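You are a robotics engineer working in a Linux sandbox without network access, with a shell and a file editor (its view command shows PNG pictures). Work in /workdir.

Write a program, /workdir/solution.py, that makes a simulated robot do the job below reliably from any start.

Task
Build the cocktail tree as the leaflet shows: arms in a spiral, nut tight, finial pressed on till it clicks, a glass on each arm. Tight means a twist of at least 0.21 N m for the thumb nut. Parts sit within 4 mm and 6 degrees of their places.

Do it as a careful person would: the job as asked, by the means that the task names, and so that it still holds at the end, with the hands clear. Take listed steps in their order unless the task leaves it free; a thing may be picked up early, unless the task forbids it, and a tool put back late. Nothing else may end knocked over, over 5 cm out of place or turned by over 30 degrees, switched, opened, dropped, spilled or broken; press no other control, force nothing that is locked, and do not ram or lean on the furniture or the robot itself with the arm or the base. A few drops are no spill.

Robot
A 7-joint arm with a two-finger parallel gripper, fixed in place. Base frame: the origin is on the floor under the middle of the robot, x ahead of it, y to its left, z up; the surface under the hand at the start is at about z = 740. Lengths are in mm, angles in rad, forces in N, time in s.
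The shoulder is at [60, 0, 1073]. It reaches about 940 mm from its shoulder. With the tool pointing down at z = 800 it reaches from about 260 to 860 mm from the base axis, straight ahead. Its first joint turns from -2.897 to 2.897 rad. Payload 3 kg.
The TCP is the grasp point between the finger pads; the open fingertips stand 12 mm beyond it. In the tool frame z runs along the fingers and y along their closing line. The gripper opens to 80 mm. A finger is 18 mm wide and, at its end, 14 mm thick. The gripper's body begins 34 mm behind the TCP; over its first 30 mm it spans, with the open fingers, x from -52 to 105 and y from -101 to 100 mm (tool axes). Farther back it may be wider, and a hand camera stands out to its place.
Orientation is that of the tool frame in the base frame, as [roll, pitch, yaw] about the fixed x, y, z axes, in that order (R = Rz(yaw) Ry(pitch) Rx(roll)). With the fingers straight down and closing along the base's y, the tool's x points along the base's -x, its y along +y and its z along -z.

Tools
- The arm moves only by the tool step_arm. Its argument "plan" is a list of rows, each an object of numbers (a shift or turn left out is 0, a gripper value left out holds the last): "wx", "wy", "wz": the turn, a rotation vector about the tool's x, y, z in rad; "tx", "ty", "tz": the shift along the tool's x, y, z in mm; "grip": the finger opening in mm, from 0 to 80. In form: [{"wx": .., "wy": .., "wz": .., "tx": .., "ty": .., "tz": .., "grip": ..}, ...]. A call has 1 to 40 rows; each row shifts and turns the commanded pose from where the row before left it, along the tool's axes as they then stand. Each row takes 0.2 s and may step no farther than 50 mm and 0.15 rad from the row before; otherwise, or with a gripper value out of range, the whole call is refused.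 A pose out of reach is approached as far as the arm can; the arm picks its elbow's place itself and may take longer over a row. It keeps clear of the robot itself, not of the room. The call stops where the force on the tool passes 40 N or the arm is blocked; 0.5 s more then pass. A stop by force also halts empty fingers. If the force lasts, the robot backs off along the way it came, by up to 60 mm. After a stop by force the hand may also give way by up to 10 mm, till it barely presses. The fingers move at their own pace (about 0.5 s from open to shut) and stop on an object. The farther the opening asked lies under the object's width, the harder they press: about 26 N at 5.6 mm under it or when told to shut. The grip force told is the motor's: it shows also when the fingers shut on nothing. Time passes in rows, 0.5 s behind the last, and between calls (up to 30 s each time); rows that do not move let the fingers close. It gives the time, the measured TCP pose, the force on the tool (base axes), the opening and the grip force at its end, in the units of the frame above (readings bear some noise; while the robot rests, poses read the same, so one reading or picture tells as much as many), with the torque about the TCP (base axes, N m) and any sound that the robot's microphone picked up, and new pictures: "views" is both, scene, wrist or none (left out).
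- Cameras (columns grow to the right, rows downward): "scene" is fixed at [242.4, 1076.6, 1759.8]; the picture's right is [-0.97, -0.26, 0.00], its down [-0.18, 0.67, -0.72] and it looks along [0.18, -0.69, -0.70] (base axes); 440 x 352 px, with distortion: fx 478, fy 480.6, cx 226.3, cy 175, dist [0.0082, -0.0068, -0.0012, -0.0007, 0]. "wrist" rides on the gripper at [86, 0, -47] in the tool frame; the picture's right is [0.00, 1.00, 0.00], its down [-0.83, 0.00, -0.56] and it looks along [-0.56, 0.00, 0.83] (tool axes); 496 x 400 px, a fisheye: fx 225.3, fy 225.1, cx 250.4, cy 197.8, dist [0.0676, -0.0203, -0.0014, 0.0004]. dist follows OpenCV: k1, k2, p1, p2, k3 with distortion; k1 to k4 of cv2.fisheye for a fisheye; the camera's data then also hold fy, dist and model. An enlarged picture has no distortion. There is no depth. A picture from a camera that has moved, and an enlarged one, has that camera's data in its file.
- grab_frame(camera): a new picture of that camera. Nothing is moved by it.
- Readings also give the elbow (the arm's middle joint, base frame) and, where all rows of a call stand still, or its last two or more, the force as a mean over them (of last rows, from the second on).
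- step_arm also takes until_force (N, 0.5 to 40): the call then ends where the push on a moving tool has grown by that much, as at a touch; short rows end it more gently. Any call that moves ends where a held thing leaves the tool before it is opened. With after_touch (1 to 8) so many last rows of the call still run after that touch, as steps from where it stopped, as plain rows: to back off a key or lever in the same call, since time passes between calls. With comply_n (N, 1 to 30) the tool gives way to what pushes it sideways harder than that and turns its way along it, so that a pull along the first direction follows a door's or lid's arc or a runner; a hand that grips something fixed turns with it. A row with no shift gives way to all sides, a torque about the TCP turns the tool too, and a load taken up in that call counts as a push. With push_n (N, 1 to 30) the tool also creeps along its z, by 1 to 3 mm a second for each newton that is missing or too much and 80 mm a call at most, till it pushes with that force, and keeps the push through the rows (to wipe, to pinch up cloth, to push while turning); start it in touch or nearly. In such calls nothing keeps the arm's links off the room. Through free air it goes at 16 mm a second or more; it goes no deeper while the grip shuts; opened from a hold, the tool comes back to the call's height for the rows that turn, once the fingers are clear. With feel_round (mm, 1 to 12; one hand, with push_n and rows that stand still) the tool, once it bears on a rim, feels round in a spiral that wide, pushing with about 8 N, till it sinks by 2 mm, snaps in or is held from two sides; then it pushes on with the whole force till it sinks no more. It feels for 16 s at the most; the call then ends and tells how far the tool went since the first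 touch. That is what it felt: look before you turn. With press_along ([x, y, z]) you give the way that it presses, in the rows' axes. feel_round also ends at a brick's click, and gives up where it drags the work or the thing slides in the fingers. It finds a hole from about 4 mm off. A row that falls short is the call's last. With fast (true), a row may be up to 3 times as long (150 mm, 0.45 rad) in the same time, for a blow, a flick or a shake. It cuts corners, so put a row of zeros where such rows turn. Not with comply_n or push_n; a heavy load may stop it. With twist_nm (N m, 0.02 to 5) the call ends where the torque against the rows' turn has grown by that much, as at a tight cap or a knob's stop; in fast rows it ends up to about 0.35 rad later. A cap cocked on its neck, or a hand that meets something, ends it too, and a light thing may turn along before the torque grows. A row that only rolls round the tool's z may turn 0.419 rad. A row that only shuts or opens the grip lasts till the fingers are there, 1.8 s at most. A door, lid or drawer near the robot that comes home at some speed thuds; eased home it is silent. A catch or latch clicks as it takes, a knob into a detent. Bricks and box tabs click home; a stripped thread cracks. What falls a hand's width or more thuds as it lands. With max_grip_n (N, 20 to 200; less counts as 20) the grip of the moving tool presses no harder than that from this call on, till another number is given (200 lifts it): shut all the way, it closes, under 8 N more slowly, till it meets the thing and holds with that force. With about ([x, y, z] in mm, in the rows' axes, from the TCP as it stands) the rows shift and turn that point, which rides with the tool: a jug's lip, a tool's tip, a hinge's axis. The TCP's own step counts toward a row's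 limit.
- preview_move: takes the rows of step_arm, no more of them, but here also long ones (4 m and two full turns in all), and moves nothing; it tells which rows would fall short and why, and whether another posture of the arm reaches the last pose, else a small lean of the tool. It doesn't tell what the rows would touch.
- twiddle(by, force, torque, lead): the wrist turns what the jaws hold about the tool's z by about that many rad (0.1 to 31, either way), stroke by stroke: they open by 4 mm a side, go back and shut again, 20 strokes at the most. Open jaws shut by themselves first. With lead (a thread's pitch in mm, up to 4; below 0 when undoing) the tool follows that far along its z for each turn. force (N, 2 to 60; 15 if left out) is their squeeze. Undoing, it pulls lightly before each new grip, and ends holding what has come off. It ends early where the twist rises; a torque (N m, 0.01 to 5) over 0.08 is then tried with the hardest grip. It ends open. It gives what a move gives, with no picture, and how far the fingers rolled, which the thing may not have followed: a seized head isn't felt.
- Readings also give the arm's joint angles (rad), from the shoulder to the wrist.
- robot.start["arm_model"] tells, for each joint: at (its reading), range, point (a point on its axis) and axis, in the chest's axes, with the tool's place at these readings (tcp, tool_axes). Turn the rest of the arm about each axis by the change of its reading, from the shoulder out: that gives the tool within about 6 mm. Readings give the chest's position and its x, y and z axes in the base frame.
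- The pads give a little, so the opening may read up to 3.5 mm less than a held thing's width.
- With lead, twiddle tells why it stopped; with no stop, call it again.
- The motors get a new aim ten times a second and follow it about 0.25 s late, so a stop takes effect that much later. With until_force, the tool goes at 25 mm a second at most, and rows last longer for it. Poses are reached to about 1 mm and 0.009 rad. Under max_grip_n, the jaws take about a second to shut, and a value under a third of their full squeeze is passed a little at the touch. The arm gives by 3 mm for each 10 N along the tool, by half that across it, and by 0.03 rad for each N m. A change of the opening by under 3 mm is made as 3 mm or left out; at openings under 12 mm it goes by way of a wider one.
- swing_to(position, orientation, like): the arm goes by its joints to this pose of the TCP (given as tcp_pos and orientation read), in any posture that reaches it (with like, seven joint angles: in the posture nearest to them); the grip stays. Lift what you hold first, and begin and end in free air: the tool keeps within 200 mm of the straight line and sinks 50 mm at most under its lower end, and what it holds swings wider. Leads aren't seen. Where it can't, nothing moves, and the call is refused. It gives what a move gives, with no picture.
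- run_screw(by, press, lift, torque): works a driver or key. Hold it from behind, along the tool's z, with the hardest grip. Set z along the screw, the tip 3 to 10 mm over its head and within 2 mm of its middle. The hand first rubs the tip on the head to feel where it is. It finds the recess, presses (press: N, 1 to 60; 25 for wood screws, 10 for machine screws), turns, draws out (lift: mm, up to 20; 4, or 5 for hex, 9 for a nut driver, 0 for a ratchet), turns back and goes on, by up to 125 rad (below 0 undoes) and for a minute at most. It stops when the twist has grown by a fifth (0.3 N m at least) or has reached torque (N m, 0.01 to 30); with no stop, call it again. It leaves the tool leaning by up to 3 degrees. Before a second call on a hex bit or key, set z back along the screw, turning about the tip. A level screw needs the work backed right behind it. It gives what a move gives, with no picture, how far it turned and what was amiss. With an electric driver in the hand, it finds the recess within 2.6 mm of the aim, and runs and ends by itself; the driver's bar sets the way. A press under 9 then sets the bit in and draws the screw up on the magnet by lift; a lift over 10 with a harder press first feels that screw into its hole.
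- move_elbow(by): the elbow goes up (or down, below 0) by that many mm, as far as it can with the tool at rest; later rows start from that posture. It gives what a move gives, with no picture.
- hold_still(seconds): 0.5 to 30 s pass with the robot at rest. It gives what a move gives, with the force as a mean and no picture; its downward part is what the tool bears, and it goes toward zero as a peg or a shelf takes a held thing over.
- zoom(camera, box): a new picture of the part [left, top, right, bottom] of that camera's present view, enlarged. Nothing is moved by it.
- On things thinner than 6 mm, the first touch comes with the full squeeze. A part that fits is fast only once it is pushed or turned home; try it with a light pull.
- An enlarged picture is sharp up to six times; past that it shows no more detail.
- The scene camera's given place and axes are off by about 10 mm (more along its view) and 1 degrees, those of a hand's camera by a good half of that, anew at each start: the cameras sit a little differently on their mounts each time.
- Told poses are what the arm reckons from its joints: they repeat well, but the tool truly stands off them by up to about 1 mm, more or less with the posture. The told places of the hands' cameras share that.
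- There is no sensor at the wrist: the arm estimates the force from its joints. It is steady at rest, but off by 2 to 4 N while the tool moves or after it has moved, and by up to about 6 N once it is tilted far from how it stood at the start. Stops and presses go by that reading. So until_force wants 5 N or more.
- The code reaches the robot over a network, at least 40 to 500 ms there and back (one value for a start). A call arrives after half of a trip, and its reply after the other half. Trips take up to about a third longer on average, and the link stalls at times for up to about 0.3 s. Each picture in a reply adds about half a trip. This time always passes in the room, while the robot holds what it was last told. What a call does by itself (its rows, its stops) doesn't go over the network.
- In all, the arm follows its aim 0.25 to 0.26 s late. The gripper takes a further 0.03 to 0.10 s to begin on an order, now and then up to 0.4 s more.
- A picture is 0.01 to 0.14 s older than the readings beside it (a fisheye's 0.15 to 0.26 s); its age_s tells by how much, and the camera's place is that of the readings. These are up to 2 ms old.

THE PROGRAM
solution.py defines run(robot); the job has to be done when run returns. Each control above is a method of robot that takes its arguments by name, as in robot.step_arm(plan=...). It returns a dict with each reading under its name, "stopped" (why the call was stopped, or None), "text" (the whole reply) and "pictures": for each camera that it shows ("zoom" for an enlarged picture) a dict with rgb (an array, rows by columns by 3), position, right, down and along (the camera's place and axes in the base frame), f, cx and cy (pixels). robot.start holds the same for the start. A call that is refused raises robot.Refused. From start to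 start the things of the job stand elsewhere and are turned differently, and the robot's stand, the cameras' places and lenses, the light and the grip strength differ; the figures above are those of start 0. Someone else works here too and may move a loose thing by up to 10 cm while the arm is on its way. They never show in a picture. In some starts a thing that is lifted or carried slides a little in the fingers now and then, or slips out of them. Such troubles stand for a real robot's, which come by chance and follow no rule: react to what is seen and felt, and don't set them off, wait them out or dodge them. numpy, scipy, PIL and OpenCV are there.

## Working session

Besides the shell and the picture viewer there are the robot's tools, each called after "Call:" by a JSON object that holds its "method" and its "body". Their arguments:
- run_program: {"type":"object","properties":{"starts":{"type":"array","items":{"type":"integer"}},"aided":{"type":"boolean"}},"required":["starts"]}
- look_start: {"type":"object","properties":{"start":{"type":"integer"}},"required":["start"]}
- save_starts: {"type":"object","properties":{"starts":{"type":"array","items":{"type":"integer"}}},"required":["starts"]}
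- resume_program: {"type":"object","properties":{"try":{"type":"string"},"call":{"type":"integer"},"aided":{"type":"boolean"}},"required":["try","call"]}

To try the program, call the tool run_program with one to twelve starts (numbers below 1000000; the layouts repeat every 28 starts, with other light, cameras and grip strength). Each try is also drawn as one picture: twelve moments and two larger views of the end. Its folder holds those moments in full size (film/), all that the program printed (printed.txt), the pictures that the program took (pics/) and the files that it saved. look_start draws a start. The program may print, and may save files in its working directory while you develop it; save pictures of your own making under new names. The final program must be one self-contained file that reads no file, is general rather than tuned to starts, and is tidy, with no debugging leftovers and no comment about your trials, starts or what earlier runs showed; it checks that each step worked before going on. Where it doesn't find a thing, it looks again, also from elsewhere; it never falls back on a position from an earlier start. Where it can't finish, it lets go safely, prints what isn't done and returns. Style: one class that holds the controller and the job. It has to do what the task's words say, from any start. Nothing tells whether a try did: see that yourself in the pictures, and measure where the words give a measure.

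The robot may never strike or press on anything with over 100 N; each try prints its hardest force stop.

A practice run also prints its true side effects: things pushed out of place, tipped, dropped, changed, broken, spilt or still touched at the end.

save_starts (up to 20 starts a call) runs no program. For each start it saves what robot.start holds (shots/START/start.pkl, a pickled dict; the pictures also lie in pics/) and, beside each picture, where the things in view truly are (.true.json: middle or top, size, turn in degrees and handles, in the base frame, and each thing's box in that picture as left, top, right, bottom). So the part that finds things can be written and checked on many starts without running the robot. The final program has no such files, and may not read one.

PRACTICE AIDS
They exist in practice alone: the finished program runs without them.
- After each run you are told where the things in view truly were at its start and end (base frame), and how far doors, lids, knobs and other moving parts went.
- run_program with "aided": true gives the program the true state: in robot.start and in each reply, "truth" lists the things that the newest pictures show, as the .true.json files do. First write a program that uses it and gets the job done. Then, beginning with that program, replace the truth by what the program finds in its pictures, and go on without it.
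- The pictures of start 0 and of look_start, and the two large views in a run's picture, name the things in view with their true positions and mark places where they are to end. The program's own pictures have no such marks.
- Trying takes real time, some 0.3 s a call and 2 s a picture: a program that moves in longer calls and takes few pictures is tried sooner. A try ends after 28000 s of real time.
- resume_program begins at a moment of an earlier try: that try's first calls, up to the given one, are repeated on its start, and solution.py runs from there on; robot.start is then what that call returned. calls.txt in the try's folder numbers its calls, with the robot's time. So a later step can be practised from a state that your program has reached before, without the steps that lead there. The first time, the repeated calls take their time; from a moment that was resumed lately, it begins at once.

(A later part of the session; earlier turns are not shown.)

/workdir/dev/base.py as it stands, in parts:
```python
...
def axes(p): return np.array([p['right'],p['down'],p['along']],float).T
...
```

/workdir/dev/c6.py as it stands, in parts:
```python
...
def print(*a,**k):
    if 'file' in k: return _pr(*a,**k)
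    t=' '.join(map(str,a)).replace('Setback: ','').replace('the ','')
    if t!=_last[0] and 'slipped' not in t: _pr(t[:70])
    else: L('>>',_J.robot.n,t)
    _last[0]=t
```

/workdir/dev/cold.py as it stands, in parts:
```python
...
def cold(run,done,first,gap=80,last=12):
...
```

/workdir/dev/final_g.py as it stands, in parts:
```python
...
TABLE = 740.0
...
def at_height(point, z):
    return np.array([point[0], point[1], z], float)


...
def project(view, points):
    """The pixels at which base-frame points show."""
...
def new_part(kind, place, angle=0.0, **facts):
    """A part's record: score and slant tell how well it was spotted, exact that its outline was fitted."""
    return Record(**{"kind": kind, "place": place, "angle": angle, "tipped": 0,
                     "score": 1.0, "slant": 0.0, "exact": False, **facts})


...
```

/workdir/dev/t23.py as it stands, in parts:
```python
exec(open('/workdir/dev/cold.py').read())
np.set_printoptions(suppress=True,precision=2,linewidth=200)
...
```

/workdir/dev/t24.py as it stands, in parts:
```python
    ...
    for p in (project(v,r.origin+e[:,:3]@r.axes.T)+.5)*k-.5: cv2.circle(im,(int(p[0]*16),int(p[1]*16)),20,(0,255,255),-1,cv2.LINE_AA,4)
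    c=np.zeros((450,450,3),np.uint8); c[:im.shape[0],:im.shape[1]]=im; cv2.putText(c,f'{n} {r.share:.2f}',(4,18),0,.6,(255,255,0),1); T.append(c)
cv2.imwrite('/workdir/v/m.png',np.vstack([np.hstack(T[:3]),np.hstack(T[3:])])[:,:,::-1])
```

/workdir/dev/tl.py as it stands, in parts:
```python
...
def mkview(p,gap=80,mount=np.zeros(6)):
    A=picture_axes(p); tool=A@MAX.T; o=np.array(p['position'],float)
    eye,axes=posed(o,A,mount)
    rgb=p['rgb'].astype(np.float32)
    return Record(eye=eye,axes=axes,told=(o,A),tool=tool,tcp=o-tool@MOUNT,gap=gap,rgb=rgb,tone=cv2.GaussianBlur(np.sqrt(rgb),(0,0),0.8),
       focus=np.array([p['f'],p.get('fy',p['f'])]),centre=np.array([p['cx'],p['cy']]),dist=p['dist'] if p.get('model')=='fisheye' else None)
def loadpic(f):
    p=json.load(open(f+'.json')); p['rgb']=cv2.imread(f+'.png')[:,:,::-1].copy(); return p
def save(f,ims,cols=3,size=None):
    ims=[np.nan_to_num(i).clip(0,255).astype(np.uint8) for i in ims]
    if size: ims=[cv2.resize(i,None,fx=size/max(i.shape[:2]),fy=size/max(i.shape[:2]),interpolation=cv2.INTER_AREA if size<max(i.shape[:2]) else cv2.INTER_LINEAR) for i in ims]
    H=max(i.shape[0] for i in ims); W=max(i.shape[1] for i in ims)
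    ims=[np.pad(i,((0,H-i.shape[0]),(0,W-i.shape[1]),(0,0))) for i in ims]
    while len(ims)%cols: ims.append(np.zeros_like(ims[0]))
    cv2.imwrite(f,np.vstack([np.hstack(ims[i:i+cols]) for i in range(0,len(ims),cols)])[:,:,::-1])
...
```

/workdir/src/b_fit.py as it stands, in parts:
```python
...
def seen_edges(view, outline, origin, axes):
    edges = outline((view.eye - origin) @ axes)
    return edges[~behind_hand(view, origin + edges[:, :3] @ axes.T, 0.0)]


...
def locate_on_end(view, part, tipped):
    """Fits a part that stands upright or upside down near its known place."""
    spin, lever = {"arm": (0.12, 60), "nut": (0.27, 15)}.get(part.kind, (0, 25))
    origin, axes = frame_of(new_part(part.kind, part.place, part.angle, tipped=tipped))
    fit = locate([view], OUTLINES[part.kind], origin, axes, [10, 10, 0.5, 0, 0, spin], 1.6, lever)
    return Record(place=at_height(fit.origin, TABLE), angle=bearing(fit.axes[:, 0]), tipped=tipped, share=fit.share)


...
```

Call:
{"method": "run_program", "body": {"starts": [2872,2873,2874,2875,2876,2877,2878,2879,2880,2881,2882,2883]}}

```text
start 2872: the program ran to its end; ended at 1087 s after 528 calls; force stops 0; side effects: none; picture: runs/062_start2872/film.png
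truly, at the start (base frame, mm): tree arm middle [124.0, 779.0, 746.0], turned -9.0 degrees; banded shooter glass middle [606.0, 254.0, 768.0], turned 29.0 degrees; tree spacer middle [507.0, 54.0, 747.0], turned -103.0 degrees; tree arm middle [113.0, 619.0, 746.0], turned 23.0 degrees; banded shooter glass middle [654.0, 65.0, 768.0], turned 131.0 degrees; tree spacer middle [359.0, 270.0, 747.0], turned -120.0 degrees; tree arm middle [202.0, 486.0, 746.0], turned -2.0 degrees; banded shooter glass middle [507.0, -96.0, 768.0], turned 117.0 degrees; tree spacer middle [309.0, 167.0, 747.0], turned 21.0 degrees; tree arm middle [366.0, 755.0, 746.0], turned 129.0 degrees; banded shooter glass middle [434.0, 254.0, 768.0], turned -142.0 degrees; tree spacer middle [636.0, 191.0, 747.0], turned 171.0 degrees; tree arm middle [202.0, 383.0, 746.0], turned -27.0 degrees; banded shooter glass middle [439.0, 115.0, 768.0], turned 36.0 degrees; tree spacer middle [364.0, 14.0, 747.0], turned -136.0 degrees; tree arm middle [327.0, 592.0, 746.0], turned 178.0 degrees
truly, at the end (base frame, mm): tree arm middle [352.0, 436.0, 880.0], turned 119.0 degrees; banded shooter glass middle [422.0, 313.0, 827.0], turned 44.0 degrees; tree spacer middle [377.0, 392.0, 867.0], turned -158.0 degrees; tree arm middle [402.0, 436.0, 854.0], turned 59.0 degrees; banded shooter glass middle [423.0, 470.0, 879.0], turned -153.0 degrees; tree spacer middle [377.0, 392.0, 789.0], turned 166.0 degrees; tree arm middle [402.0, 348.0, 802.0], turned -61.0 degrees; banded shooter glass middle [286.0, 394.0, 931.0], turned 177.0 degrees; tree spacer middle [377.0, 392.0, 815.0], turned -129.0 degrees; tree arm middle [326.0, 393.0, 905.0], turned 179.0 degrees; banded shooter glass middle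 [332.0, 313.0, 801.0], turned -157.0 degrees; tree spacer middle [376.0, 393.0, 841.0], turned 84.0 degrees; tree arm middle [352.0, 348.0, 776.0], turned -120.0 degrees; banded shooter glass middle [467.0, 390.0, 853.0], turned 51.0 degrees; tree spacer middle [377.0, 391.0, 893.0], turned -101.0 degrees; tree arm middle [427.0, 392.0, 828.0], turned -1.0 degrees
Setback: the arm slipped out of the fingers.
Setback: the nut slipped out of the fingers.
The cocktail tree is built.

start 2873: the program ran to its end; ended at 1361 s after 644 calls; force stops 0; side effects: none; picture: runs/062_start2873/film.png
truly, at the start (base frame, mm): tree arm middle [163.0, 692.0, 746.0], turned -165.0 degrees; banded shooter glass middle [731.0, 86.0, 768.0], turned 117.0 degrees; tree spacer middle [507.0, 206.0, 747.0], turned -138.0 degrees; tree arm middle [296.0, 341.0, 746.0], turned 14.0 degrees; banded shooter glass middle [425.0, 178.0, 768.0], turned -4.0 degrees; tree spacer middle [589.0, 22.0, 747.0], turned 8.0 degrees; tree arm middle [196.0, 521.0, 746.0], turned -15.0 degrees; banded shooter glass middle [659.0, -53.0, 768.0], turned -71.0 degrees; tree spacer middle [706.0, 200.0, 747.0], turned 125.0 degrees; tree arm middle [473.0, 776.0, 746.0], turned -175.0 degrees; banded shooter glass middle [521.0, 147.0, 768.0], turned -80.0 degrees; tree spacer middle [492.0, 59.0, 747.0], turned 87.0 degrees; tree arm middle [400.0, 629.0, 746.0], turned 15.0 degrees; banded shooter glass middle [637.0, 160.0, 768.0], turned 10.0 degrees; tree spacer middle [775.0, 170.0, 747.0], turned 152.0 degrees; tree arm middle [397.0, 495.0, 746.0], turned 164.0 degrees
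truly, at the end (base frame, mm): tree arm middle [426.0, 343.0, 906.0], turned 179.0 degrees; banded shooter glass middle [521.0, 419.0, 879.0], turned 177.0 degrees; tree spacer middle [477.0, 342.0, 893.0], turned -159.0 degrees; tree arm middle [452.0, 298.0, 776.0], turned -120.0 degrees; banded shooter glass middle [521.0, 263.0, 827.0], turned 12.0 degrees; tree spacer middle [477.0, 342.0, 841.0], turned -134.0 degrees; tree arm middle [527.0, 342.0, 828.0], turned -1.0 degrees; banded shooter glass middle [434.0, 421.0, 905.0], turned 78.0 degrees; tree spacer middle [477.0, 342.0, 789.0], turned -127.0 degrees; tree arm middle [452.0, 386.0, 880.0], turned 119.0 degrees; banded shooter glass middle [567.0, 341.0, 853.0], turned 86.0 degrees; tree spacer middle [477.0, 342.0, 815.0], turned 10.0 degrees; tree arm middle [502.0, 386.0, 854.0], turned 60.0 degrees; banded shooter glass middle [432.0, 265.0, 801.0], turned -2.0 degrees; tree spacer middle [476.0, 342.0, 867.0], turned -15.0 degrees; tree arm middle [502.0, 298.0, 802.0], turned -60.0 degrees
Setback: the fingers met something on their way in.
Setback: the finial is not where it seemed.
Setback: the finial is not where it seemed.
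Setback: no finial is in sight.
Setback: the glass is not where it seemed.
Setback: the glass is not where it seemed.
Setback: no glass is in sight.
Setback: the glass is not where it seemed.
Setback: the glass is not where it seemed.
Setback: no glass is in sight.
Setback: the glass is not where it seemed.
Setback: the glass is not where it seemed.
Setback: no glass is in sight.
Setback: the glass is not where it seemed.
Setback: the glass is not where it seemed.
Setback: no glass is in sight.
Setback: the glass is not where it seemed.
Setback: the glass is not where it seemed.
Stopped, as the glass is not where it seemed. Not done: glass 6.

start 2874: the program ran to its end; ended at 1008 s after 545 calls; force stops 0; side effects: none; picture: runs/062_start2874/film.png
truly, at the start (base frame, mm): tree arm middle [557.0, 389.0, 746.0], turned -5.0 degrees; banded shooter glass middle [394.0, -74.0, 768.0], turned 86.0 degrees; tree spacer middle [315.0, -330.0, 747.0], turned -23.0 degrees; tree arm middle [536.0, 305.0, 746.0], turned -13.0 degrees; banded shooter glass middle [444.0, -312.0, 768.0], turned -174.0 degrees; tree spacer middle [540.0, -212.0, 747.0], turned -150.0 degrees; tree arm middle [511.0, 233.0, 746.0], turned -19.0 degrees; banded shooter glass middle [542.0, -366.0, 768.0], turned -57.0 degrees; tree spacer middle [372.0, -268.0, 747.0], turned -42.0 degrees; tree arm middle [468.0, 115.0, 746.0], turned 147.0 degrees; banded shooter glass middle [674.0, -306.0, 768.0], turned 142.0 degrees; tree spacer middle [336.0, -391.0, 747.0], turned 19.0 degrees; tree arm middle [811.0, 236.0, 746.0], turned -30.0 degrees; banded shooter glass middle [435.0, -496.0, 768.0], turned 87.0 degrees; tree spacer middle [405.0, -210.0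, 747.0], turned 23.0 degrees; tree arm middle [668.0, 162.0, 746.0], turned -97.0 degrees
truly, at the end (base frame, mm): tree arm middle [593.0, 24.0, 880.0], turned 74.0 degrees; banded shooter glass middle [493.0, -48.0, 801.0], turned 56.0 degrees; tree spacer middle [579.0, -24.0, 867.0], turned -160.0 degrees; tree arm middle [628.0, -12.0, 854.0], turned 14.0 degrees; banded shooter glass middle [642.0, -89.0, 853.0], turned -130.0 degrees; tree spacer middle [579.0, -24.0, 789.0], turned -158.0 degrees; tree arm middle [614.0, -60.0, 828.0], turned -46.0 degrees; banded shooter glass middle [667.0, -1.0, 879.0], turned 3.0 degrees; tree spacer middle [579.0, -24.0, 841.0], turned -149.0 degrees; tree arm middle [530.0, -37.0, 776.0], turned -165.0 degrees; banded shooter glass middle [555.0, -112.0, 827.0], turned 157.0 degrees; tree spacer middle [579.0, -25.0, 893.0], turned 119.0 degrees; tree arm middle [544.0, 12.0, 906.0], turned 134.0 degrees; banded shooter glass middle [604.0, 61.0, 905.0], turned 117.0 degrees; tree spacer middle [579.0, -24.0, 815.0], turned -38.0 degrees; tree arm middle [566.0, -73.0, 802.0], turned -105.0 degrees
Setback: the finial sits badly in the fingers.
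Setback: the glass is not where it seemed.
Setback: the glass slipped out of the fingers.
The cocktail tree is built.

start 2875: the program ran to its end; ended at 848 s after 446 calls; force stops 0; side effects: none; picture: runs/062_start2875/film.png
truly, at the start (base frame, mm): tree arm middle [506.0, 557.0, 746.0], turned 170.0 degrees; banded shooter glass middle [443.0, -154.0, 768.0], turned -88.0 degrees; tree spacer middle [445.0, -250.0, 747.0], turned 154.0 degrees; tree arm middle [415.0, 211.0, 746.0], turned -91.0 degrees; banded shooter glass middle [335.0, -86.0, 768.0], turned 169.0 degrees; tree spacer middle [456.0, -80.0, 747.0], turned 132.0 degrees; tree arm middle [440.0, 424.0, 746.0], turned -156.0 degrees; banded shooter glass middle [269.0, -416.0, 768.0], turned -136.0 degrees; tree spacer middle [282.0, -154.0, 747.0], turned 135.0 degrees; tree arm middle [747.0, 417.0, 746.0], turned 152.0 degrees; banded shooter glass middle [354.0, -197.0, 768.0], turned 35.0 degrees; tree spacer middle [359.0, 85.0, 747.0], turned 98.0 degrees; tree arm middle [624.0, 365.0, 746.0], turned 26.0 degrees; banded shooter glass middle [604.0, -349.0, 768.0], turned -154.0 degrees; tree spacer middle [605.0, -242.0, 747.0], turned -122.0 degrees; tree arm middle [646.0, 202.0, 746.0], turned 120.0 degrees
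truly, at the end (base frame, mm): tree arm middle [473.0, 82.0, 906.0], turned 134.0 degrees; banded shooter glass middle [421.0, 23.0, 801.0], turned -133.0 degrees; tree spacer middle [508.0, 46.0, 867.0], turned 27.0 degrees; tree arm middle [460.0, 33.0, 776.0], turned -165.0 degrees; banded shooter glass middle [486.0, -41.0, 827.0], turned 139.0 degrees; tree spacer middle [508.0, 47.0, 789.0], turned 78.0 degrees; tree arm middle [557.0, 59.0, 854.0], turned 15.0 degrees; banded shooter glass middle [445.0, 112.0, 931.0], turned -77.0 degrees; tree spacer middle [508.0, 46.0, 841.0], turned 34.0 degrees; tree arm middle [522.0, 95.0, 880.0], turned 74.0 degrees; banded shooter glass middle [571.0, -19.0, 853.0], turned 33.0 degrees; tree spacer middle [509.0, 46.0, 815.0], turned 5.0 degrees; tree arm middle [544.0, 10.0, 828.0], turned -45.0 degrees; banded shooter glass middle [597.0, 69.0, 879.0], turned -108.0 degrees; tree spacer middle [508.0, 46.0, 893.0], turned 2.0 degrees; tree arm middle [495.0, -3.0, 802.0], turned -105.0 degrees
Setback: the fingers met something on their way in.
The cocktail tree is built.

start 2876: the program ran to its end; ended at 1037 s after 502 calls; force stops 0; side effects: none; picture: runs/062_start2876/film.png
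truly, at the start (base frame, mm): tree arm middle [759.0, -57.0, 746.0], turned -84.0 degrees; banded shooter glass middle [194.0, -247.0, 768.0], turned 47.0 degrees; tree spacer middle [63.0, -293.0, 747.0], turned 15.0 degrees; tree arm middle [600.0, -65.0, 746.0], turned -50.0 degrees; banded shooter glass middle [133.0, -392.0, 768.0], turned -154.0 degrees; tree spacer middle [239.0, -315.0, 747.0], turned 107.0 degrees; tree arm middle [536.0, -111.0, 746.0], turned -54.0 degrees; banded shooter glass middle [46.0, -438.0, 768.0], turned 37.0 degrees; tree spacer middle [257.0, -239.0, 747.0], turned -97.0 degrees; tree arm middle [823.0, -284.0, 746.0], turned -68.0 degrees; banded shooter glass middle [211.0, -421.0, 768.0], turned 120.0 degrees; tree spacer middle [26.0, -553.0, 747.0], turned -132.0 degrees; tree arm middle [662.0, -219.0, 746.0], turned -58.0 degrees; banded shooter glass middle [-54.0, -497.0, 768.0], turned -122.0 degrees; tree spacer middle [148.0, -524.0, 747.0], turned -130.0 degrees; tree arm middle [365.0, -159.0, 746.0], turned 172.0 degrees
truly, at the end (base frame, mm): tree arm middle [436.0, -302.0, 880.0], turned 29.0 degrees; banded shooter glass middle [313.0, -372.0, 827.0], turned 31.0 degrees; tree spacer middle [392.0, -327.0, 867.0], turned 75.0 degrees; tree arm middle [436.0, -352.0, 854.0], turned -31.0 degrees; banded shooter glass middle [391.0, -417.0, 853.0], turned -139.0 degrees; tree spacer middle [392.0, -326.0, 789.0], turned 165.0 degrees; tree arm middle [348.0, -352.0, 802.0], turned -150.0 degrees; banded shooter glass middle [469.0, -373.0, 879.0], turned 66.0 degrees; tree spacer middle [392.0, -327.0, 815.0], turned 158.0 degrees; tree arm middle [393.0, -276.0, 905.0], turned 89.0 degrees; banded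 shooter glass middle [315.0, -282.0, 801.0], turned 75.0 degrees; tree spacer middle [392.0, -327.0, 893.0], turned 47.0 degrees; tree arm middle [392.0, -377.0, 828.0], turned -91.0 degrees; banded shooter glass middle [471.0, -284.0, 905.0], turned -77.0 degrees; tree spacer middle [392.0, -327.0, 841.0], turned 95.0 degrees; tree arm middle [348.0, -302.0, 776.0], turned 150.0 degrees
The cocktail tree is built.

start 2877: the program ran to its end; ended at 1428 s after 747 calls; force stops 2, the hardest at 40 N; side effects: none; picture: runs/062_start2877/film.png
truly, at the start (base frame, mm): tree arm middle [533.0, 557.0, 746.0], turned -7.0 degrees; banded shooter glass middle [337.0, -181.0, 768.0], turned 46.0 degrees; tree spacer middle [293.0, -107.0, 747.0], turned 43.0 degrees; tree arm middle [505.0, 493.0, 746.0], turned -13.0 degrees; banded shooter glass middle [519.0, -223.0, 768.0], turned -159.0 degrees; tree spacer middle [296.0, 41.0, 747.0], turned -126.0 degrees; tree arm middle [642.0, 283.0, 746.0], turned -8.0 degrees; banded shooter glass middle [428.0, 69.0, 768.0], turned 97.0 degrees; tree spacer middle [688.0, -158.0, 747.0], turned 170.0 degrees; tree arm middle [732.0, 569.0, 746.0], turned 57.0 degrees; banded shooter glass middle [444.0, -27.0, 768.0], turned 54.0 degrees; tree spacer middle [404.0, -81.0, 747.0], turned 65.0 degrees; tree arm middle [416.0, 269.0, 746.0], turned 170.0 degrees; banded shooter glass middle [588.0, -135.0, 768.0], turned -173.0 degrees; tree spacer middle [384.0, 7.0, 747.0], turned 101.0 degrees; tree arm middle [753.0, 399.0, 746.0], turned -146.0 degrees
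truly, at the end (base frame, mm): tree arm middle [558.0, 201.0, 880.0], turned 74.0 degrees; banded shooter glass middle [631.0, 173.0, 879.0], turned -44.0 degrees; tree spacer middle [543.0, 152.0, 841.0], turned 1.0 degrees; tree arm middle [593.0, 165.0, 854.0], turned 14.0 degrees; banded shooter glass middle [570.0, 239.0, 905.0], turned -132.0 degrees; tree spacer middle [544.0, 153.0, 789.0], turned -130.0 degrees; tree arm middle [530.0, 103.0, 802.0], turned -106.0 degrees; banded shooter glass middle [458.0, 129.0, 801.0], turned 82.0 degrees; tree spacer middle [544.0, 152.0, 815.0], turned 157.0 degrees; tree arm middle [508.0, 188.0, 905.0], turned 134.0 degrees; banded shooter glass middle [481.0, 217.0, 931.0], turned 55.0 degrees; tree spacer middle [544.0, 152.0, 893.0], turned 6.0 degrees; tree arm middle [495.0, 139.0, 776.0], turned -165.0 degrees; banded shooter glass middle [519.0, 65.0, 827.0], turned -23.0 degrees; tree spacer middle [543.0, 152.0, 867.0], turned -93.0 degrees; tree arm middle [579.0, 116.0, 828.0], turned -46.0 degrees
Setback: the arm slipped out of the fingers.
Setback: the spacer slipped out of the fingers.
Setback: the glass slipped out of the fingers.
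Setback: the fingers met something on their way in.
Setback: the fingers met something on their way in.
Setback: the fingers met something on their way in.
Setback: the fingers met something on their way in.
Setback: the finial is not where it seemed.
Setback: the finial is not where it seemed.
Setback: the finial is not where it seemed.
Setback: the finial is not where it seemed.
Setback: the finial is not where it seemed.
Setback: the fingers met something on their way in.
Setback: the glass slipped out of the fingers.
Setback: the glass slipped out of the fingers.
The cocktail tree is built.

start 2878: the program ran to its end; ended at 946 s after 465 calls; force stops 0; side effects: none; picture: runs/062_start2878/film.png
truly, at the start (base frame, mm): tree arm middle [774.0, -17.0, 746.0], turned -13.0 degrees; banded shooter glass middle [249.0, -706.0, 768.0], turned -135.0 degrees; tree spacer middle [99.0, -355.0, 747.0], turned -137.0 degrees; tree arm middle [607.0, -44.0, 746.0], turned -53.0 degrees; banded shooter glass middle [224.0, -227.0, 768.0], turned -68.0 degrees; tree spacer middle [188.0, -464.0, 747.0], turned -59.0 degrees; tree arm middle [474.0, -140.0, 746.0], turned -135.0 degrees; banded shooter glass middle [76.0, -286.0, 768.0], turned -179.0 degrees; tree spacer middle [144.0, -273.0, 747.0], turned 44.0 degrees; tree arm middle [802.0, -243.0, 746.0], turned -56.0 degrees; banded shooter glass middle [229.0, -382.0, 768.0], turned 152.0 degrees; tree spacer middle [40.0, -617.0, 747.0], turned -139.0 degrees; tree arm middle [679.0, -206.0, 746.0], turned -60.0 degrees; banded shooter glass middle [78.0, -513.0, 768.0], turned -116.0 degrees; tree spacer middle [-20.0, -363.0, 747.0], turned 34.0 degrees; tree arm middle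 [551.0, -297.0, 746.0], turned -85.0 degrees
truly, at the end (base frame, mm): tree arm middle [436.0, -302.0, 880.0], turned 29.0 degrees; banded shooter glass middle [393.0, -237.0, 931.0], turned -165.0 degrees; tree spacer middle [392.0, -327.0, 841.0], turned 62.0 degrees; tree arm middle [436.0, -352.0, 854.0], turned -31.0 degrees; banded shooter glass middle [314.0, -371.0, 827.0], turned -143.0 degrees; tree spacer middle [392.0, -326.0, 789.0], turned -172.0 degrees; tree arm middle [348.0, -352.0, 802.0], turned -150.0 degrees; banded shooter glass middle [391.0, -417.0, 853.0], turned -164.0 degrees; tree spacer middle [392.0, -327.0, 815.0], turned -166.0 degrees; tree arm middle [392.0, -276.0, 906.0], turned 89.0 degrees; banded shooter glass middle [312.0, -282.0, 801.0], turned 152.0 degrees; tree spacer middle [391.0, -327.0, 893.0], turned -35.0 degrees; tree arm middle [391.0, -377.0, 828.0], turned -91.0 degrees; banded shooter glass middle [471.0, -284.0, 905.0], turned 49.0 degrees; tree spacer middle [392.0, -326.0, 867.0], turned -99.0 degrees; tree arm middle [348.0, -302.0, 776.0], turned 150.0 degrees
The cocktail tree is built.

start 2879: the program ran to its end; ended at 897 s after 473 calls; force stops 0; side effects: none; picture: runs/062_start2879/film.png
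truly, at the start (base frame, mm): tree arm middle [648.0, 465.0, 746.0], turned -155.0 degrees; banded shooter glass middle [517.0, -478.0, 768.0], turned 1.0 degrees; tree spacer middle [402.0, -276.0, 747.0], turned -28.0 degrees; tree arm middle [532.0, 360.0, 746.0], turned 78.0 degrees; banded shooter glass middle [315.0, -255.0, 768.0], turned -50.0 degrees; tree spacer middle [379.0, -149.0, 747.0], turned 179.0 degrees; tree arm middle [432.0, 182.0, 746.0], turned 130.0 degrees; banded shooter glass middle [530.0, -280.0, 768.0], turned -39.0 degrees; tree spacer middle [391.0, -95.0, 747.0], turned -149.0 degrees; tree arm middle [788.0, 350.0, 746.0], turned 20.0 degrees; banded shooter glass middle [603.0, -317.0, 768.0], turned 0.0 degrees; tree spacer middle [556.0, -371.0, 747.0], turned 82.0 degrees; tree arm middle [705.0, 265.0, 746.0], turned -34.0 degrees; banded shooter glass middle [405.0, -409.0, 768.0], turned 155.0 degrees; tree spacer middle [440.0, -232.0, 747.0], turned -43.0 degrees; tree arm middle [651.0, 136.0, 746.0], turned -7.0 degrees
truly, at the end (base frame, mm): tree arm middle [557.0, -11.0, 854.0], turned 15.0 degrees; banded shooter glass middle [446.0, 41.0, 931.0], turned 2.0 degrees; tree spacer middle [508.0, -25.0, 867.0], turned -60.0 degrees; tree arm middle [495.0, -73.0, 802.0], turned -105.0 degrees; banded shooter glass middle [485.0, -110.0, 827.0], turned -50.0 degrees; tree spacer middle [508.0, -25.0, 815.0], turned 144.0 degrees; tree arm middle [460.0, -37.0, 776.0], turned -165.0 degrees; banded shooter glass middle [420.0, -49.0, 801.0], turned 6.0 degrees; tree spacer middle [509.0, -25.0, 789.0], turned 131.0 degrees; tree arm middle [473.0, 12.0, 905.0], turned 134.0 degrees; banded shooter glass middle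 [572.0, -89.0, 853.0], turned 45.0 degrees; tree spacer middle [508.0, -25.0, 893.0], turned 166.0 degrees; tree arm middle [544.0, -60.0, 828.0], turned -46.0 degrees; banded shooter glass middle [596.0, -2.0, 879.0], turned -161.0 degrees; tree spacer middle [508.0, -24.0, 841.0], turned 117.0 degrees; tree arm middle [522.0, 24.0, 880.0], turned 74.0 degrees
Setback: the spacer is not where it seemed.
The cocktail tree is built.

start 2880: the program ran to its end; ended at 1142 s after 529 calls; force stops 0; side effects: none; picture: runs/062_start2880/film.png
truly, at the start (base frame, mm): tree arm middle [116.0, 775.0, 746.0], turned 108.0 degrees; banded shooter glass middle [455.0, 27.0, 768.0], turned 91.0 degrees; tree spacer middle [531.0, 148.0, 747.0], turned 42.0 degrees; tree arm middle [147.0, 572.0, 746.0], turned -80.0 degrees; banded shooter glass middle [544.0, -5.0, 768.0], turned -47.0 degrees; tree spacer middle [253.0, 288.0, 747.0], turned 140.0 degrees; tree arm middle [239.0, 438.0, 746.0], turned -8.0 degrees; banded shooter glass middle [749.0, 207.0, 768.0], turned 25.0 degrees; tree spacer middle [336.0, 165.0, 747.0], turned 174.0 degrees; tree arm middle [288.0, 795.0, 746.0], turned 46.0 degrees; banded shooter glass middle [371.0, 252.0, 768.0], turned 113.0 degrees; tree spacer middle [296.0, 231.0, 747.0], turned 167.0 degrees; tree arm middle [269.0, 679.0, 746.0], turned 26.0 degrees; banded shooter glass middle [484.0, 238.0, 768.0], turned -31.0 degrees; tree spacer middle [661.0, 201.0, 747.0], turned 161.0 degrees; tree arm middle [304.0, 593.0, 746.0], turned 58.0 degrees
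truly, at the end (base frame, mm): tree arm middle [376.0, 392.0, 906.0], turned 179.0 degrees; banded shooter glass middle [473.0, 470.0, 879.0], turned 166.0 degrees; tree spacer middle [427.0, 392.0, 867.0], turned -32.0 degrees; tree arm middle [477.0, 392.0, 828.0], turned -1.0 degrees; banded shooter glass middle [337.0, 394.0, 931.0], turned -17.0 degrees; tree spacer middle [427.0, 392.0, 789.0], turned -173.0 degrees; tree arm middle [402.0, 348.0, 776.0], turned -120.0 degrees; banded shooter glass middle [385.0, 472.0, 905.0], turned 176.0 degrees; tree spacer middle [427.0, 392.0, 841.0], turned 18.0 degrees; tree arm middle [402.0, 436.0, 880.0], turned 119.0 degrees; banded shooter glass middle [382.0, 315.0, 801.0], turned 98.0 degrees; tree spacer middle [427.0, 392.0, 815.0], turned 154.0 degrees; tree arm middle [452.0, 436.0, 854.0], turned 59.0 degrees; banded shooter glass middle [472.0, 314.0, 827.0], turned -46.0 degrees; tree spacer middle [427.0, 391.0, 893.0], turned -170.0 degrees; tree arm middle [452.0, 348.0, 802.0], turned -60.0 degrees
Setback: the arm slipped out of the fingers.
Setback: the spacer is no longer there.
Setback: the finial sits badly in the fingers.
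Setback: the glass slipped out of the fingers.
The cocktail tree is built.

start 2881: the program ran to its end; ended at 1000 s after 493 calls; force stops 0; side effects: none; picture: runs/062_start2881/film.png
truly, at the start (base frame, mm): tree arm middle [100.0, 696.0, 746.0], turned 87.0 degrees; banded shooter glass middle [638.0, 31.0, 768.0], turned -96.0 degrees; tree spacer middle [602.0, -122.0, 747.0], turned 131.0 degrees; tree arm middle [273.0, 343.0, 746.0], turned -61.0 degrees; banded shooter glass middle [510.0, 4.0, 768.0], turned -3.0 degrees; tree spacer middle [642.0, 171.0, 747.0], turned 36.0 degrees; tree arm middle [199.0, 511.0, 746.0], turned -142.0 degrees; banded shooter glass middle [735.0, -76.0, 768.0], turned -22.0 degrees; tree spacer middle [319.0, 208.0, 747.0], turned -63.0 degrees; tree arm middle [280.0, 772.0, 746.0], turned -85.0 degrees; banded shooter glass middle [476.0, 124.0, 768.0], turned -79.0 degrees; tree spacer middle [539.0, 173.0, 747.0], turned 77.0 degrees; tree arm middle [406.0, 706.0, 746.0], turned 21.0 degrees; banded shooter glass middle [387.0, 156.0, 768.0], turned 126.0 degrees; tree spacer middle [492.0, -88.0, 747.0], turned 110.0 degrees; tree arm middle [388.0, 566.0, 746.0], turned 63.0 degrees
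truly, at the end (base frame, mm): tree arm middle [403.0, 386.0, 880.0], turned 118.0 degrees; banded shooter glass middle [384.0, 421.0, 905.0], turned 54.0 degrees; tree spacer middle [427.0, 342.0, 893.0], turned -158.0 degrees; tree arm middle [401.0, 299.0, 776.0], turned -120.0 degrees; banded shooter glass middle [517.0, 340.0, 853.0], turned -18.0 degrees; tree spacer middle [427.0, 342.0, 841.0], turned 125.0 degrees; tree arm middle [477.0, 342.0, 828.0], turned -1.0 degrees; banded shooter glass middle [337.0, 345.0, 931.0], turned -22.0 degrees; tree spacer middle [427.0, 342.0, 789.0], turned -128.0 degrees; tree arm middle [453.0, 386.0, 854.0], turned 59.0 degrees; banded shooter glass middle [382.0, 264.0, 801.0], turned 86.0 degrees; tree spacer middle [427.0, 343.0, 815.0], turned -63.0 degrees; tree arm middle [376.0, 343.0, 905.0], turned 179.0 degrees; banded shooter glass middle [473.0, 264.0, 827.0], turned -9.0 degrees; tree spacer middle [426.0, 342.0, 867.0], turned 29.0 degrees; tree arm middle [452.0, 298.0, 802.0], turned -60.0 degrees
Setback: the arm was stopped on its way.
The cocktail tree is built.

start 2882: the program ran to its end; ended at 1020 s after 553 calls; force stops 0; side effects: none; picture: runs/062_start2882/film.png
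truly, at the start (base frame, mm): tree arm middle [713.0, -27.0, 746.0], turned -36.0 degrees; banded shooter glass middle [274.0, -426.0, 768.0], turned 70.0 degrees; tree spacer middle [247.0, -250.0, 747.0], turned -49.0 degrees; tree arm middle [669.0, -141.0, 746.0], turned -26.0 degrees; banded shooter glass middle [154.0, -605.0, 768.0], turned -93.0 degrees; tree spacer middle [40.0, -373.0, 747.0], turned -85.0 degrees; tree arm middle [521.0, -164.0, 746.0], turned -6.0 degrees; banded shooter glass middle [283.0, -325.0, 768.0], turned 121.0 degrees; tree spacer middle [129.0, -265.0, 747.0], turned 25.0 degrees; tree arm middle [866.0, -66.0, 746.0], turned -89.0 degrees; banded shooter glass middle [14.0, -469.0, 768.0], turned -129.0 degrees; tree spacer middle [103.0, -319.0, 747.0], turned -166.0 degrees; tree arm middle [847.0, -237.0, 746.0], turned 33.0 degrees; tree spacer middle [181.0, -274.0, 747.0], turned 5.0 degrees; tree arm middle [617.0, -300.0, 746.0], turned 97.0 degrees; banded shooter glass middle [226.0, -611.0, 768.0], turned -106.0 degrees
truly, at the end (base frame, mm): tree arm middle [485.0, -353.0, 854.0], turned -31.0 degrees; banded shooter glass middle [363.0, -372.0, 827.0], turned 85.0 degrees; tree spacer middle [442.0, -326.0, 789.0], turned -60.0 degrees; tree arm middle [441.0, -377.0, 828.0], turned -91.0 degrees; banded shooter glass middle [520.0, -375.0, 879.0], turned -63.0 degrees; tree spacer middle [442.0, -327.0, 893.0], turned -38.0 degrees; tree arm middle [398.0, -301.0, 776.0], turned 150.0 degrees; banded shooter glass middle [365.0, -282.0, 801.0], turned 91.0 degrees; tree spacer middle [442.0, -326.0, 841.0], turned -124.0 degrees; tree arm middle [443.0, -276.0, 906.0], turned 89.0 degrees; banded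 shooter glass middle [521.0, -285.0, 905.0], turned 35.0 degrees; tree spacer middle [441.0, -327.0, 867.0], turned 29.0 degrees; tree arm middle [486.0, -303.0, 880.0], turned 28.0 degrees; banded shooter glass middle [444.0, -236.0, 931.0], turned 99.0 degrees; tree spacer middle [442.0, -327.0, 815.0], turned -3.0 degrees; tree arm middle [398.0, -352.0, 802.0], turned -151.0 degrees
Setback: the arm's hub caught on the pole.
Setback: the spacer slipped out of the fingers.
Setback: the glass is not where it seemed.
Setback: the glass is not where it seemed.
The cocktail tree is built.

start 2883: the program ran to its end; ended at 859 s after 464 calls; force stops 0; side effects: none; picture: runs/062_start2883/film.png
truly, at the start (base frame, mm): tree arm middle [431.0, 529.0, 746.0], turned -144.0 degrees; banded shooter glass middle [460.0, 184.0, 768.0], turned 55.0 degrees; tree spacer middle [374.0, 123.0, 747.0], turned 97.0 degrees; tree arm middle [456.0, 360.0, 746.0], turned -7.0 degrees; banded shooter glass middle [425.0, -228.0, 768.0], turned -115.0 degrees; tree spacer middle [407.0, -113.0, 747.0], turned -164.0 degrees; tree arm middle [331.0, 199.0, 746.0], turned -106.0 degrees; banded shooter glass middle [323.0, -466.0, 768.0], turned -118.0 degrees; tree spacer middle [263.0, -303.0, 747.0], turned 93.0 degrees; tree arm middle [527.0, 455.0, 746.0], turned -27.0 degrees; banded shooter glass middle [584.0, -380.0, 768.0], turned 8.0 degrees; tree spacer middle [375.0, -344.0, 747.0], turned 124.0 degrees; tree arm middle [660.0, 302.0, 746.0], turned -6.0 degrees; banded shooter glass middle [251.0, -218.0, 768.0], turned 38.0 degrees; tree spacer middle [267.0, -116.0, 747.0], turned -161.0 degrees; tree arm middle [578.0, 150.0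, 746.0], turned 4.0 degrees
truly, at the end (base frame, mm): tree arm middle [437.0, 47.0, 906.0], turned 135.0 degrees; banded shooter glass middle [387.0, -13.0, 801.0], turned 175.0 degrees; tree spacer middle [473.0, 11.0, 815.0], turned -67.0 degrees; tree arm middle [522.0, 24.0, 854.0], turned 15.0 degrees; banded shooter glass middle [450.0, -77.0, 827.0], turned -100.0 degrees; tree spacer middle [473.0, 11.0, 789.0], turned 138.0 degrees; tree arm middle [509.0, -25.0, 828.0], turned -45.0 degrees; banded shooter glass middle [411.0, 76.0, 931.0], turned -89.0 degrees; tree spacer middle [473.0, 11.0, 867.0], turned -12.0 degrees; tree arm middle [487.0, 60.0, 880.0], turned 74.0 degrees; banded shooter glass middle [497.0, 99.0, 905.0], turned -128.0 degrees; tree spacer middle [473.0, 12.0, 841.0], turned -176.0 degrees; tree arm middle [461.0, -38.0, 802.0], turned -104.0 degrees; banded shooter glass middle [537.0, -53.0, 853.0], turned 52.0 degrees; tree spacer middle [473.0, 11.0, 893.0], turned -177.0 degrees; tree arm middle [424.0, -2.0, 776.0], turned -165.0 degrees
The cocktail tree is built.
```

```bash
cd /workdir && cmp solution.py dev/final_g.py && python3 - <<'EOF'
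from PIL import Image, ImageDraw
import glob,os
W=Image.new('RGB',(4*400,3*320))
for i,s in enumerate(range(2872,2884)):
    fs=sorted(glob.glob(f'runs/062_start{s}/film/*'))
    im=Image.open(fs[-1]).convert('RGB'); w,h=im.size
    im=im.crop((int(w*.2),int(h*.08),int(w*.85),int(h*.73))).resize((400,320),Image.LANCZOS)
    ImageDraw.Draw(im).text((4,4),str(s),fill=(255,255,0)); W.paste(im,(i%4*400,i//4*320))
W.save('v/m.png')
EOF
```

```text
(no output)
```

View /workdir/v/m.png

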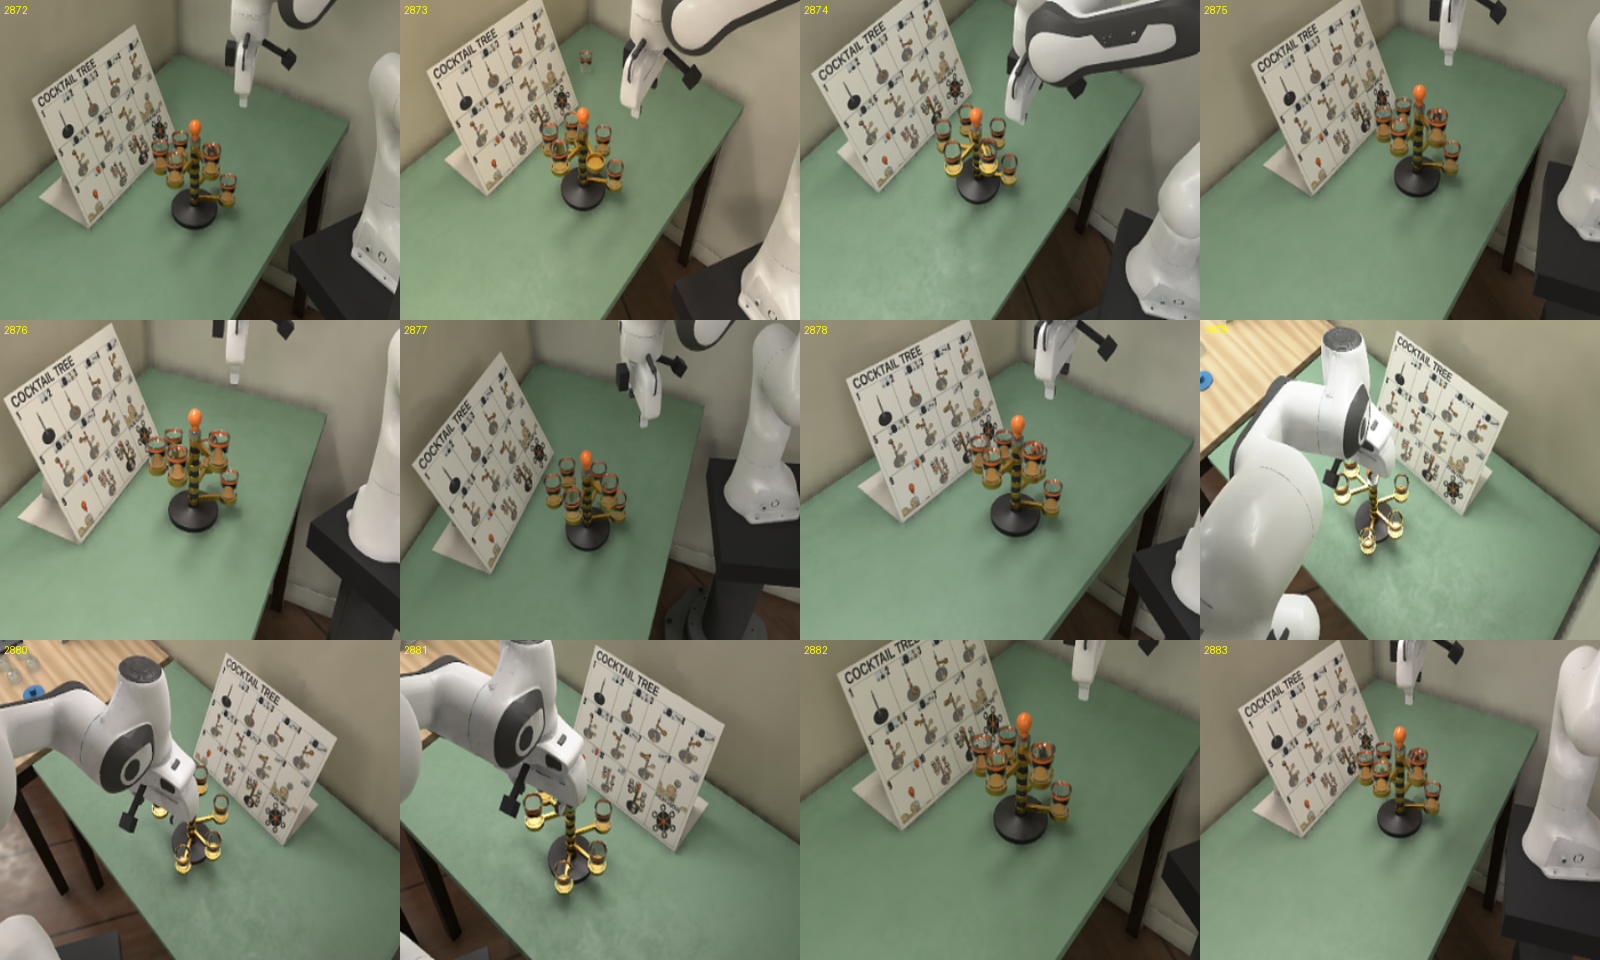

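View /workdir/runs/062_start2873/film.png

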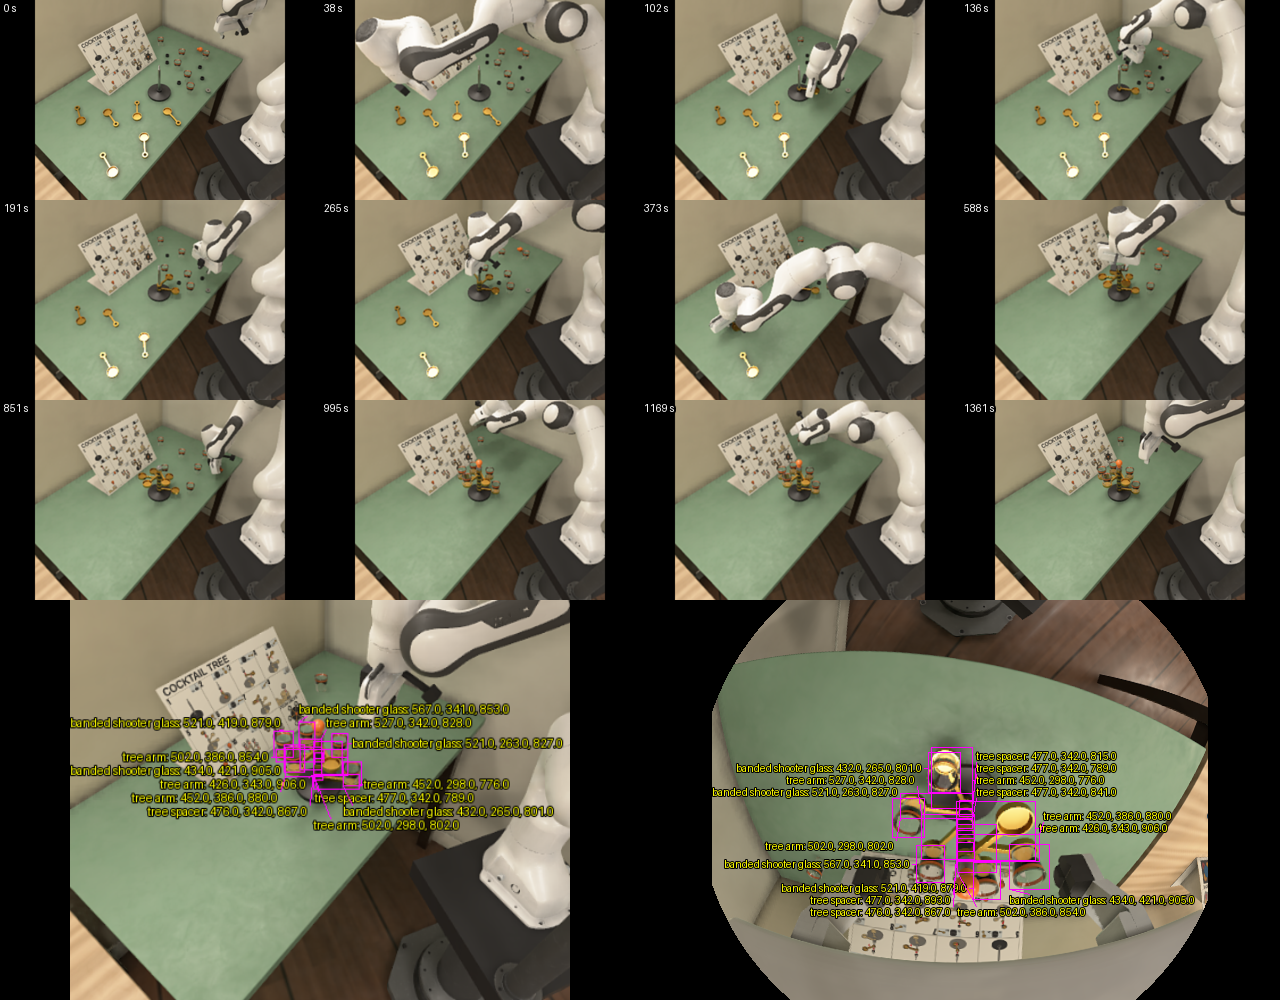

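View /workdir/runs/062_start2877/film.png

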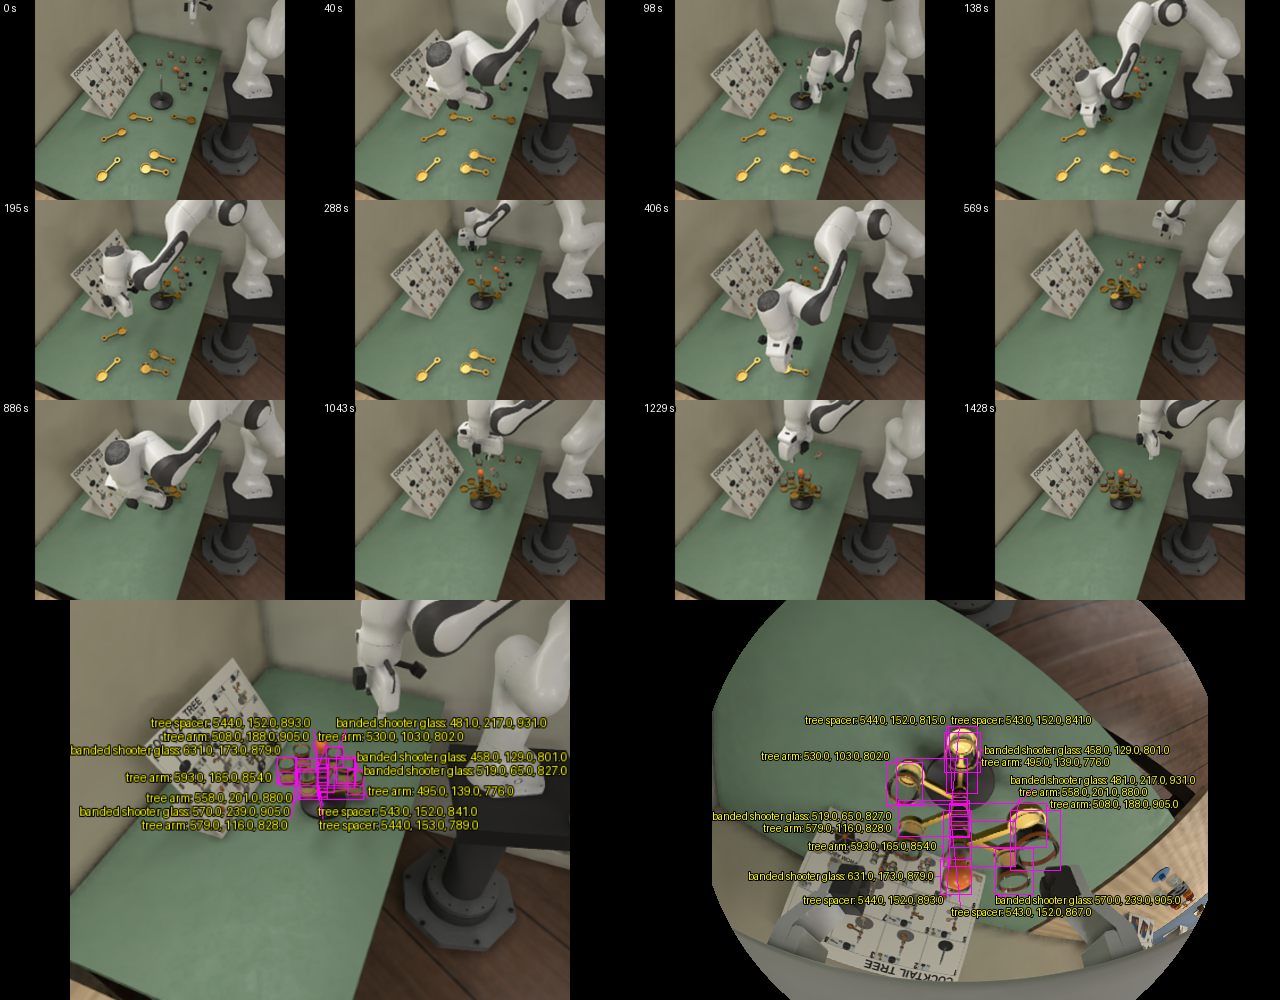

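```bash
cd /workdir && cat > dev/t26.py <<'EOF'
exec(open('/workdir/dev/cold.py').read())
run='062_start2873'; j,P,W=cold(run,18,-120); print(j.foot,j.mount)
Z=[(n,f) for n,f in sorted(P.items()) if f.endswith('zoom')][-10:]
T=[]
LAST=[]; _l=locate
def locate(*a,**k):
    r=_l(*a,**k); LAST.append(r); return r
for n,f in Z:
    v=mkview(loadpic(f),68,j.mount)
    a=v.axes@np.r_[(np.array(v.rgb.shape[1::-1])/2-v.centre)/v.focus,1]
    c=at_height(v.eye+a*(TABLE+28-v.eye[2])/a[2],TABLE)
    LAST.clear(); r=locate_on_end(v,new_part('glass',c),0); g=LAST[0]
    print(n,os.path.basename(f),'aim',c[:2].round(),'fit',r.place[:2].round(1),round(r.share,2),'eye',v.eye.round(),'dist',round(np.linalg.norm(v.eye-c)))
    im=v.rgb.astype(np.uint8); k=400/max(im.shape[:2]); im=cv2.resize(im,None,fx=k,fy=k,interpolation=cv2.INTER_AREA)
    e=seen_edges(v,glass_outline,g.origin,g.axes)
    for p in (project(v,g.origin+e[:,:3]@g.axes.T)+.5)*k-.5: cv2.circle(im,(int(p[0]*16),int(p[1]*16)),14,(0,255,255),-1,cv2.LINE_AA,4)
    t=np.zeros((400,400,3),np.uint8); t[:im.shape[0],:im.shape[1]]=im; cv2.putText(t,f'{n} {r.share:.2f}',(4,18),0,.6,(255,255,0),1); T.append(t)
cv2.imwrite('/workdir/v/m.png',np.vstack([np.hstack(T[:3]),np.hstack(T[3:6])])[:,:,::-1])
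EOF
python3 dev/t26.py; sed -n '/^def glass_outline/,/^def ball/p' src/b_fit.py
```

```text
[476.3  341.23 740.  ] [-5.91  6.88 -3.49  0.    0.01  0.  ]
496 545_zoom aim [911. 165.] fit [912.2 165.4] 0.5 eye [928. 176. 947.] dist 208
502 551_zoom aim [912. 165.] fit [912.  164.3] 0.53 eye [930. 177. 947.] dist 208
530 580_zoom aim [912. 165.] fit [913.  165.9] 0.45 eye [929. 177. 947.] dist 208
536 586_zoom aim [914. 166.] fit [911.9 165.4] 0.49 eye [930. 177. 947.] dist 208
565 617_zoom aim [913. 165.] fit [912.1 165.6] 0.51 eye [930. 176. 949.] dist 210
571 623_zoom aim [911. 165.] fit [912.2 165.6] 0.43 eye [929. 176. 947.] dist 208
600 653_zoom aim [912. 167.] fit [912.2 165.6] 0.56 eye [929. 178. 947.] dist 208
606 659_zoom aim [911. 165.] fit [912.8 165.6] 0.51 eye [929. 175. 948.] dist 209
635 689_zoom aim [912. 166.] fit [912.3 165.8] 0.51 eye [929. 177. 947.] dist 208
641 695_zoom aim [912. 166.] fit [912.2 165.2] 0.41 eye [930. 176. 948.] dist 209
def glass_outline(eye):
    """The far side of a glass shows only to an eye that looks in at its mouth."""
    rim, base = ring(GLASS_RADIUS, GLASS_HEIGHT), ring(GLASS_BASE, 1.0, count=30)
    inside = eye[2] - GLASS_HEIGHT > 0.2 * np.hypot(eye[0], eye[1])
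    near = facing(ring(*GLASS_BAND[0]), eye)
    far = ~facing(ring(GLASS_BASE, GLASS_BAND[0][1]), eye) & inside
    return np.vstack([rim[near | inside], ring(GLASS_BORE, GLASS_HEIGHT)[near & inside], base[facing(base, eye)],
                      *[ring(*edge)[near | far] for edge in GLASS_BAND],
                      flanks([(GLASS_BASE, 0), (GLASS_RADIUS, GLASS_HEIGHT)], eye, 10 if inside else 16)])


def ball_outline(eye):
```

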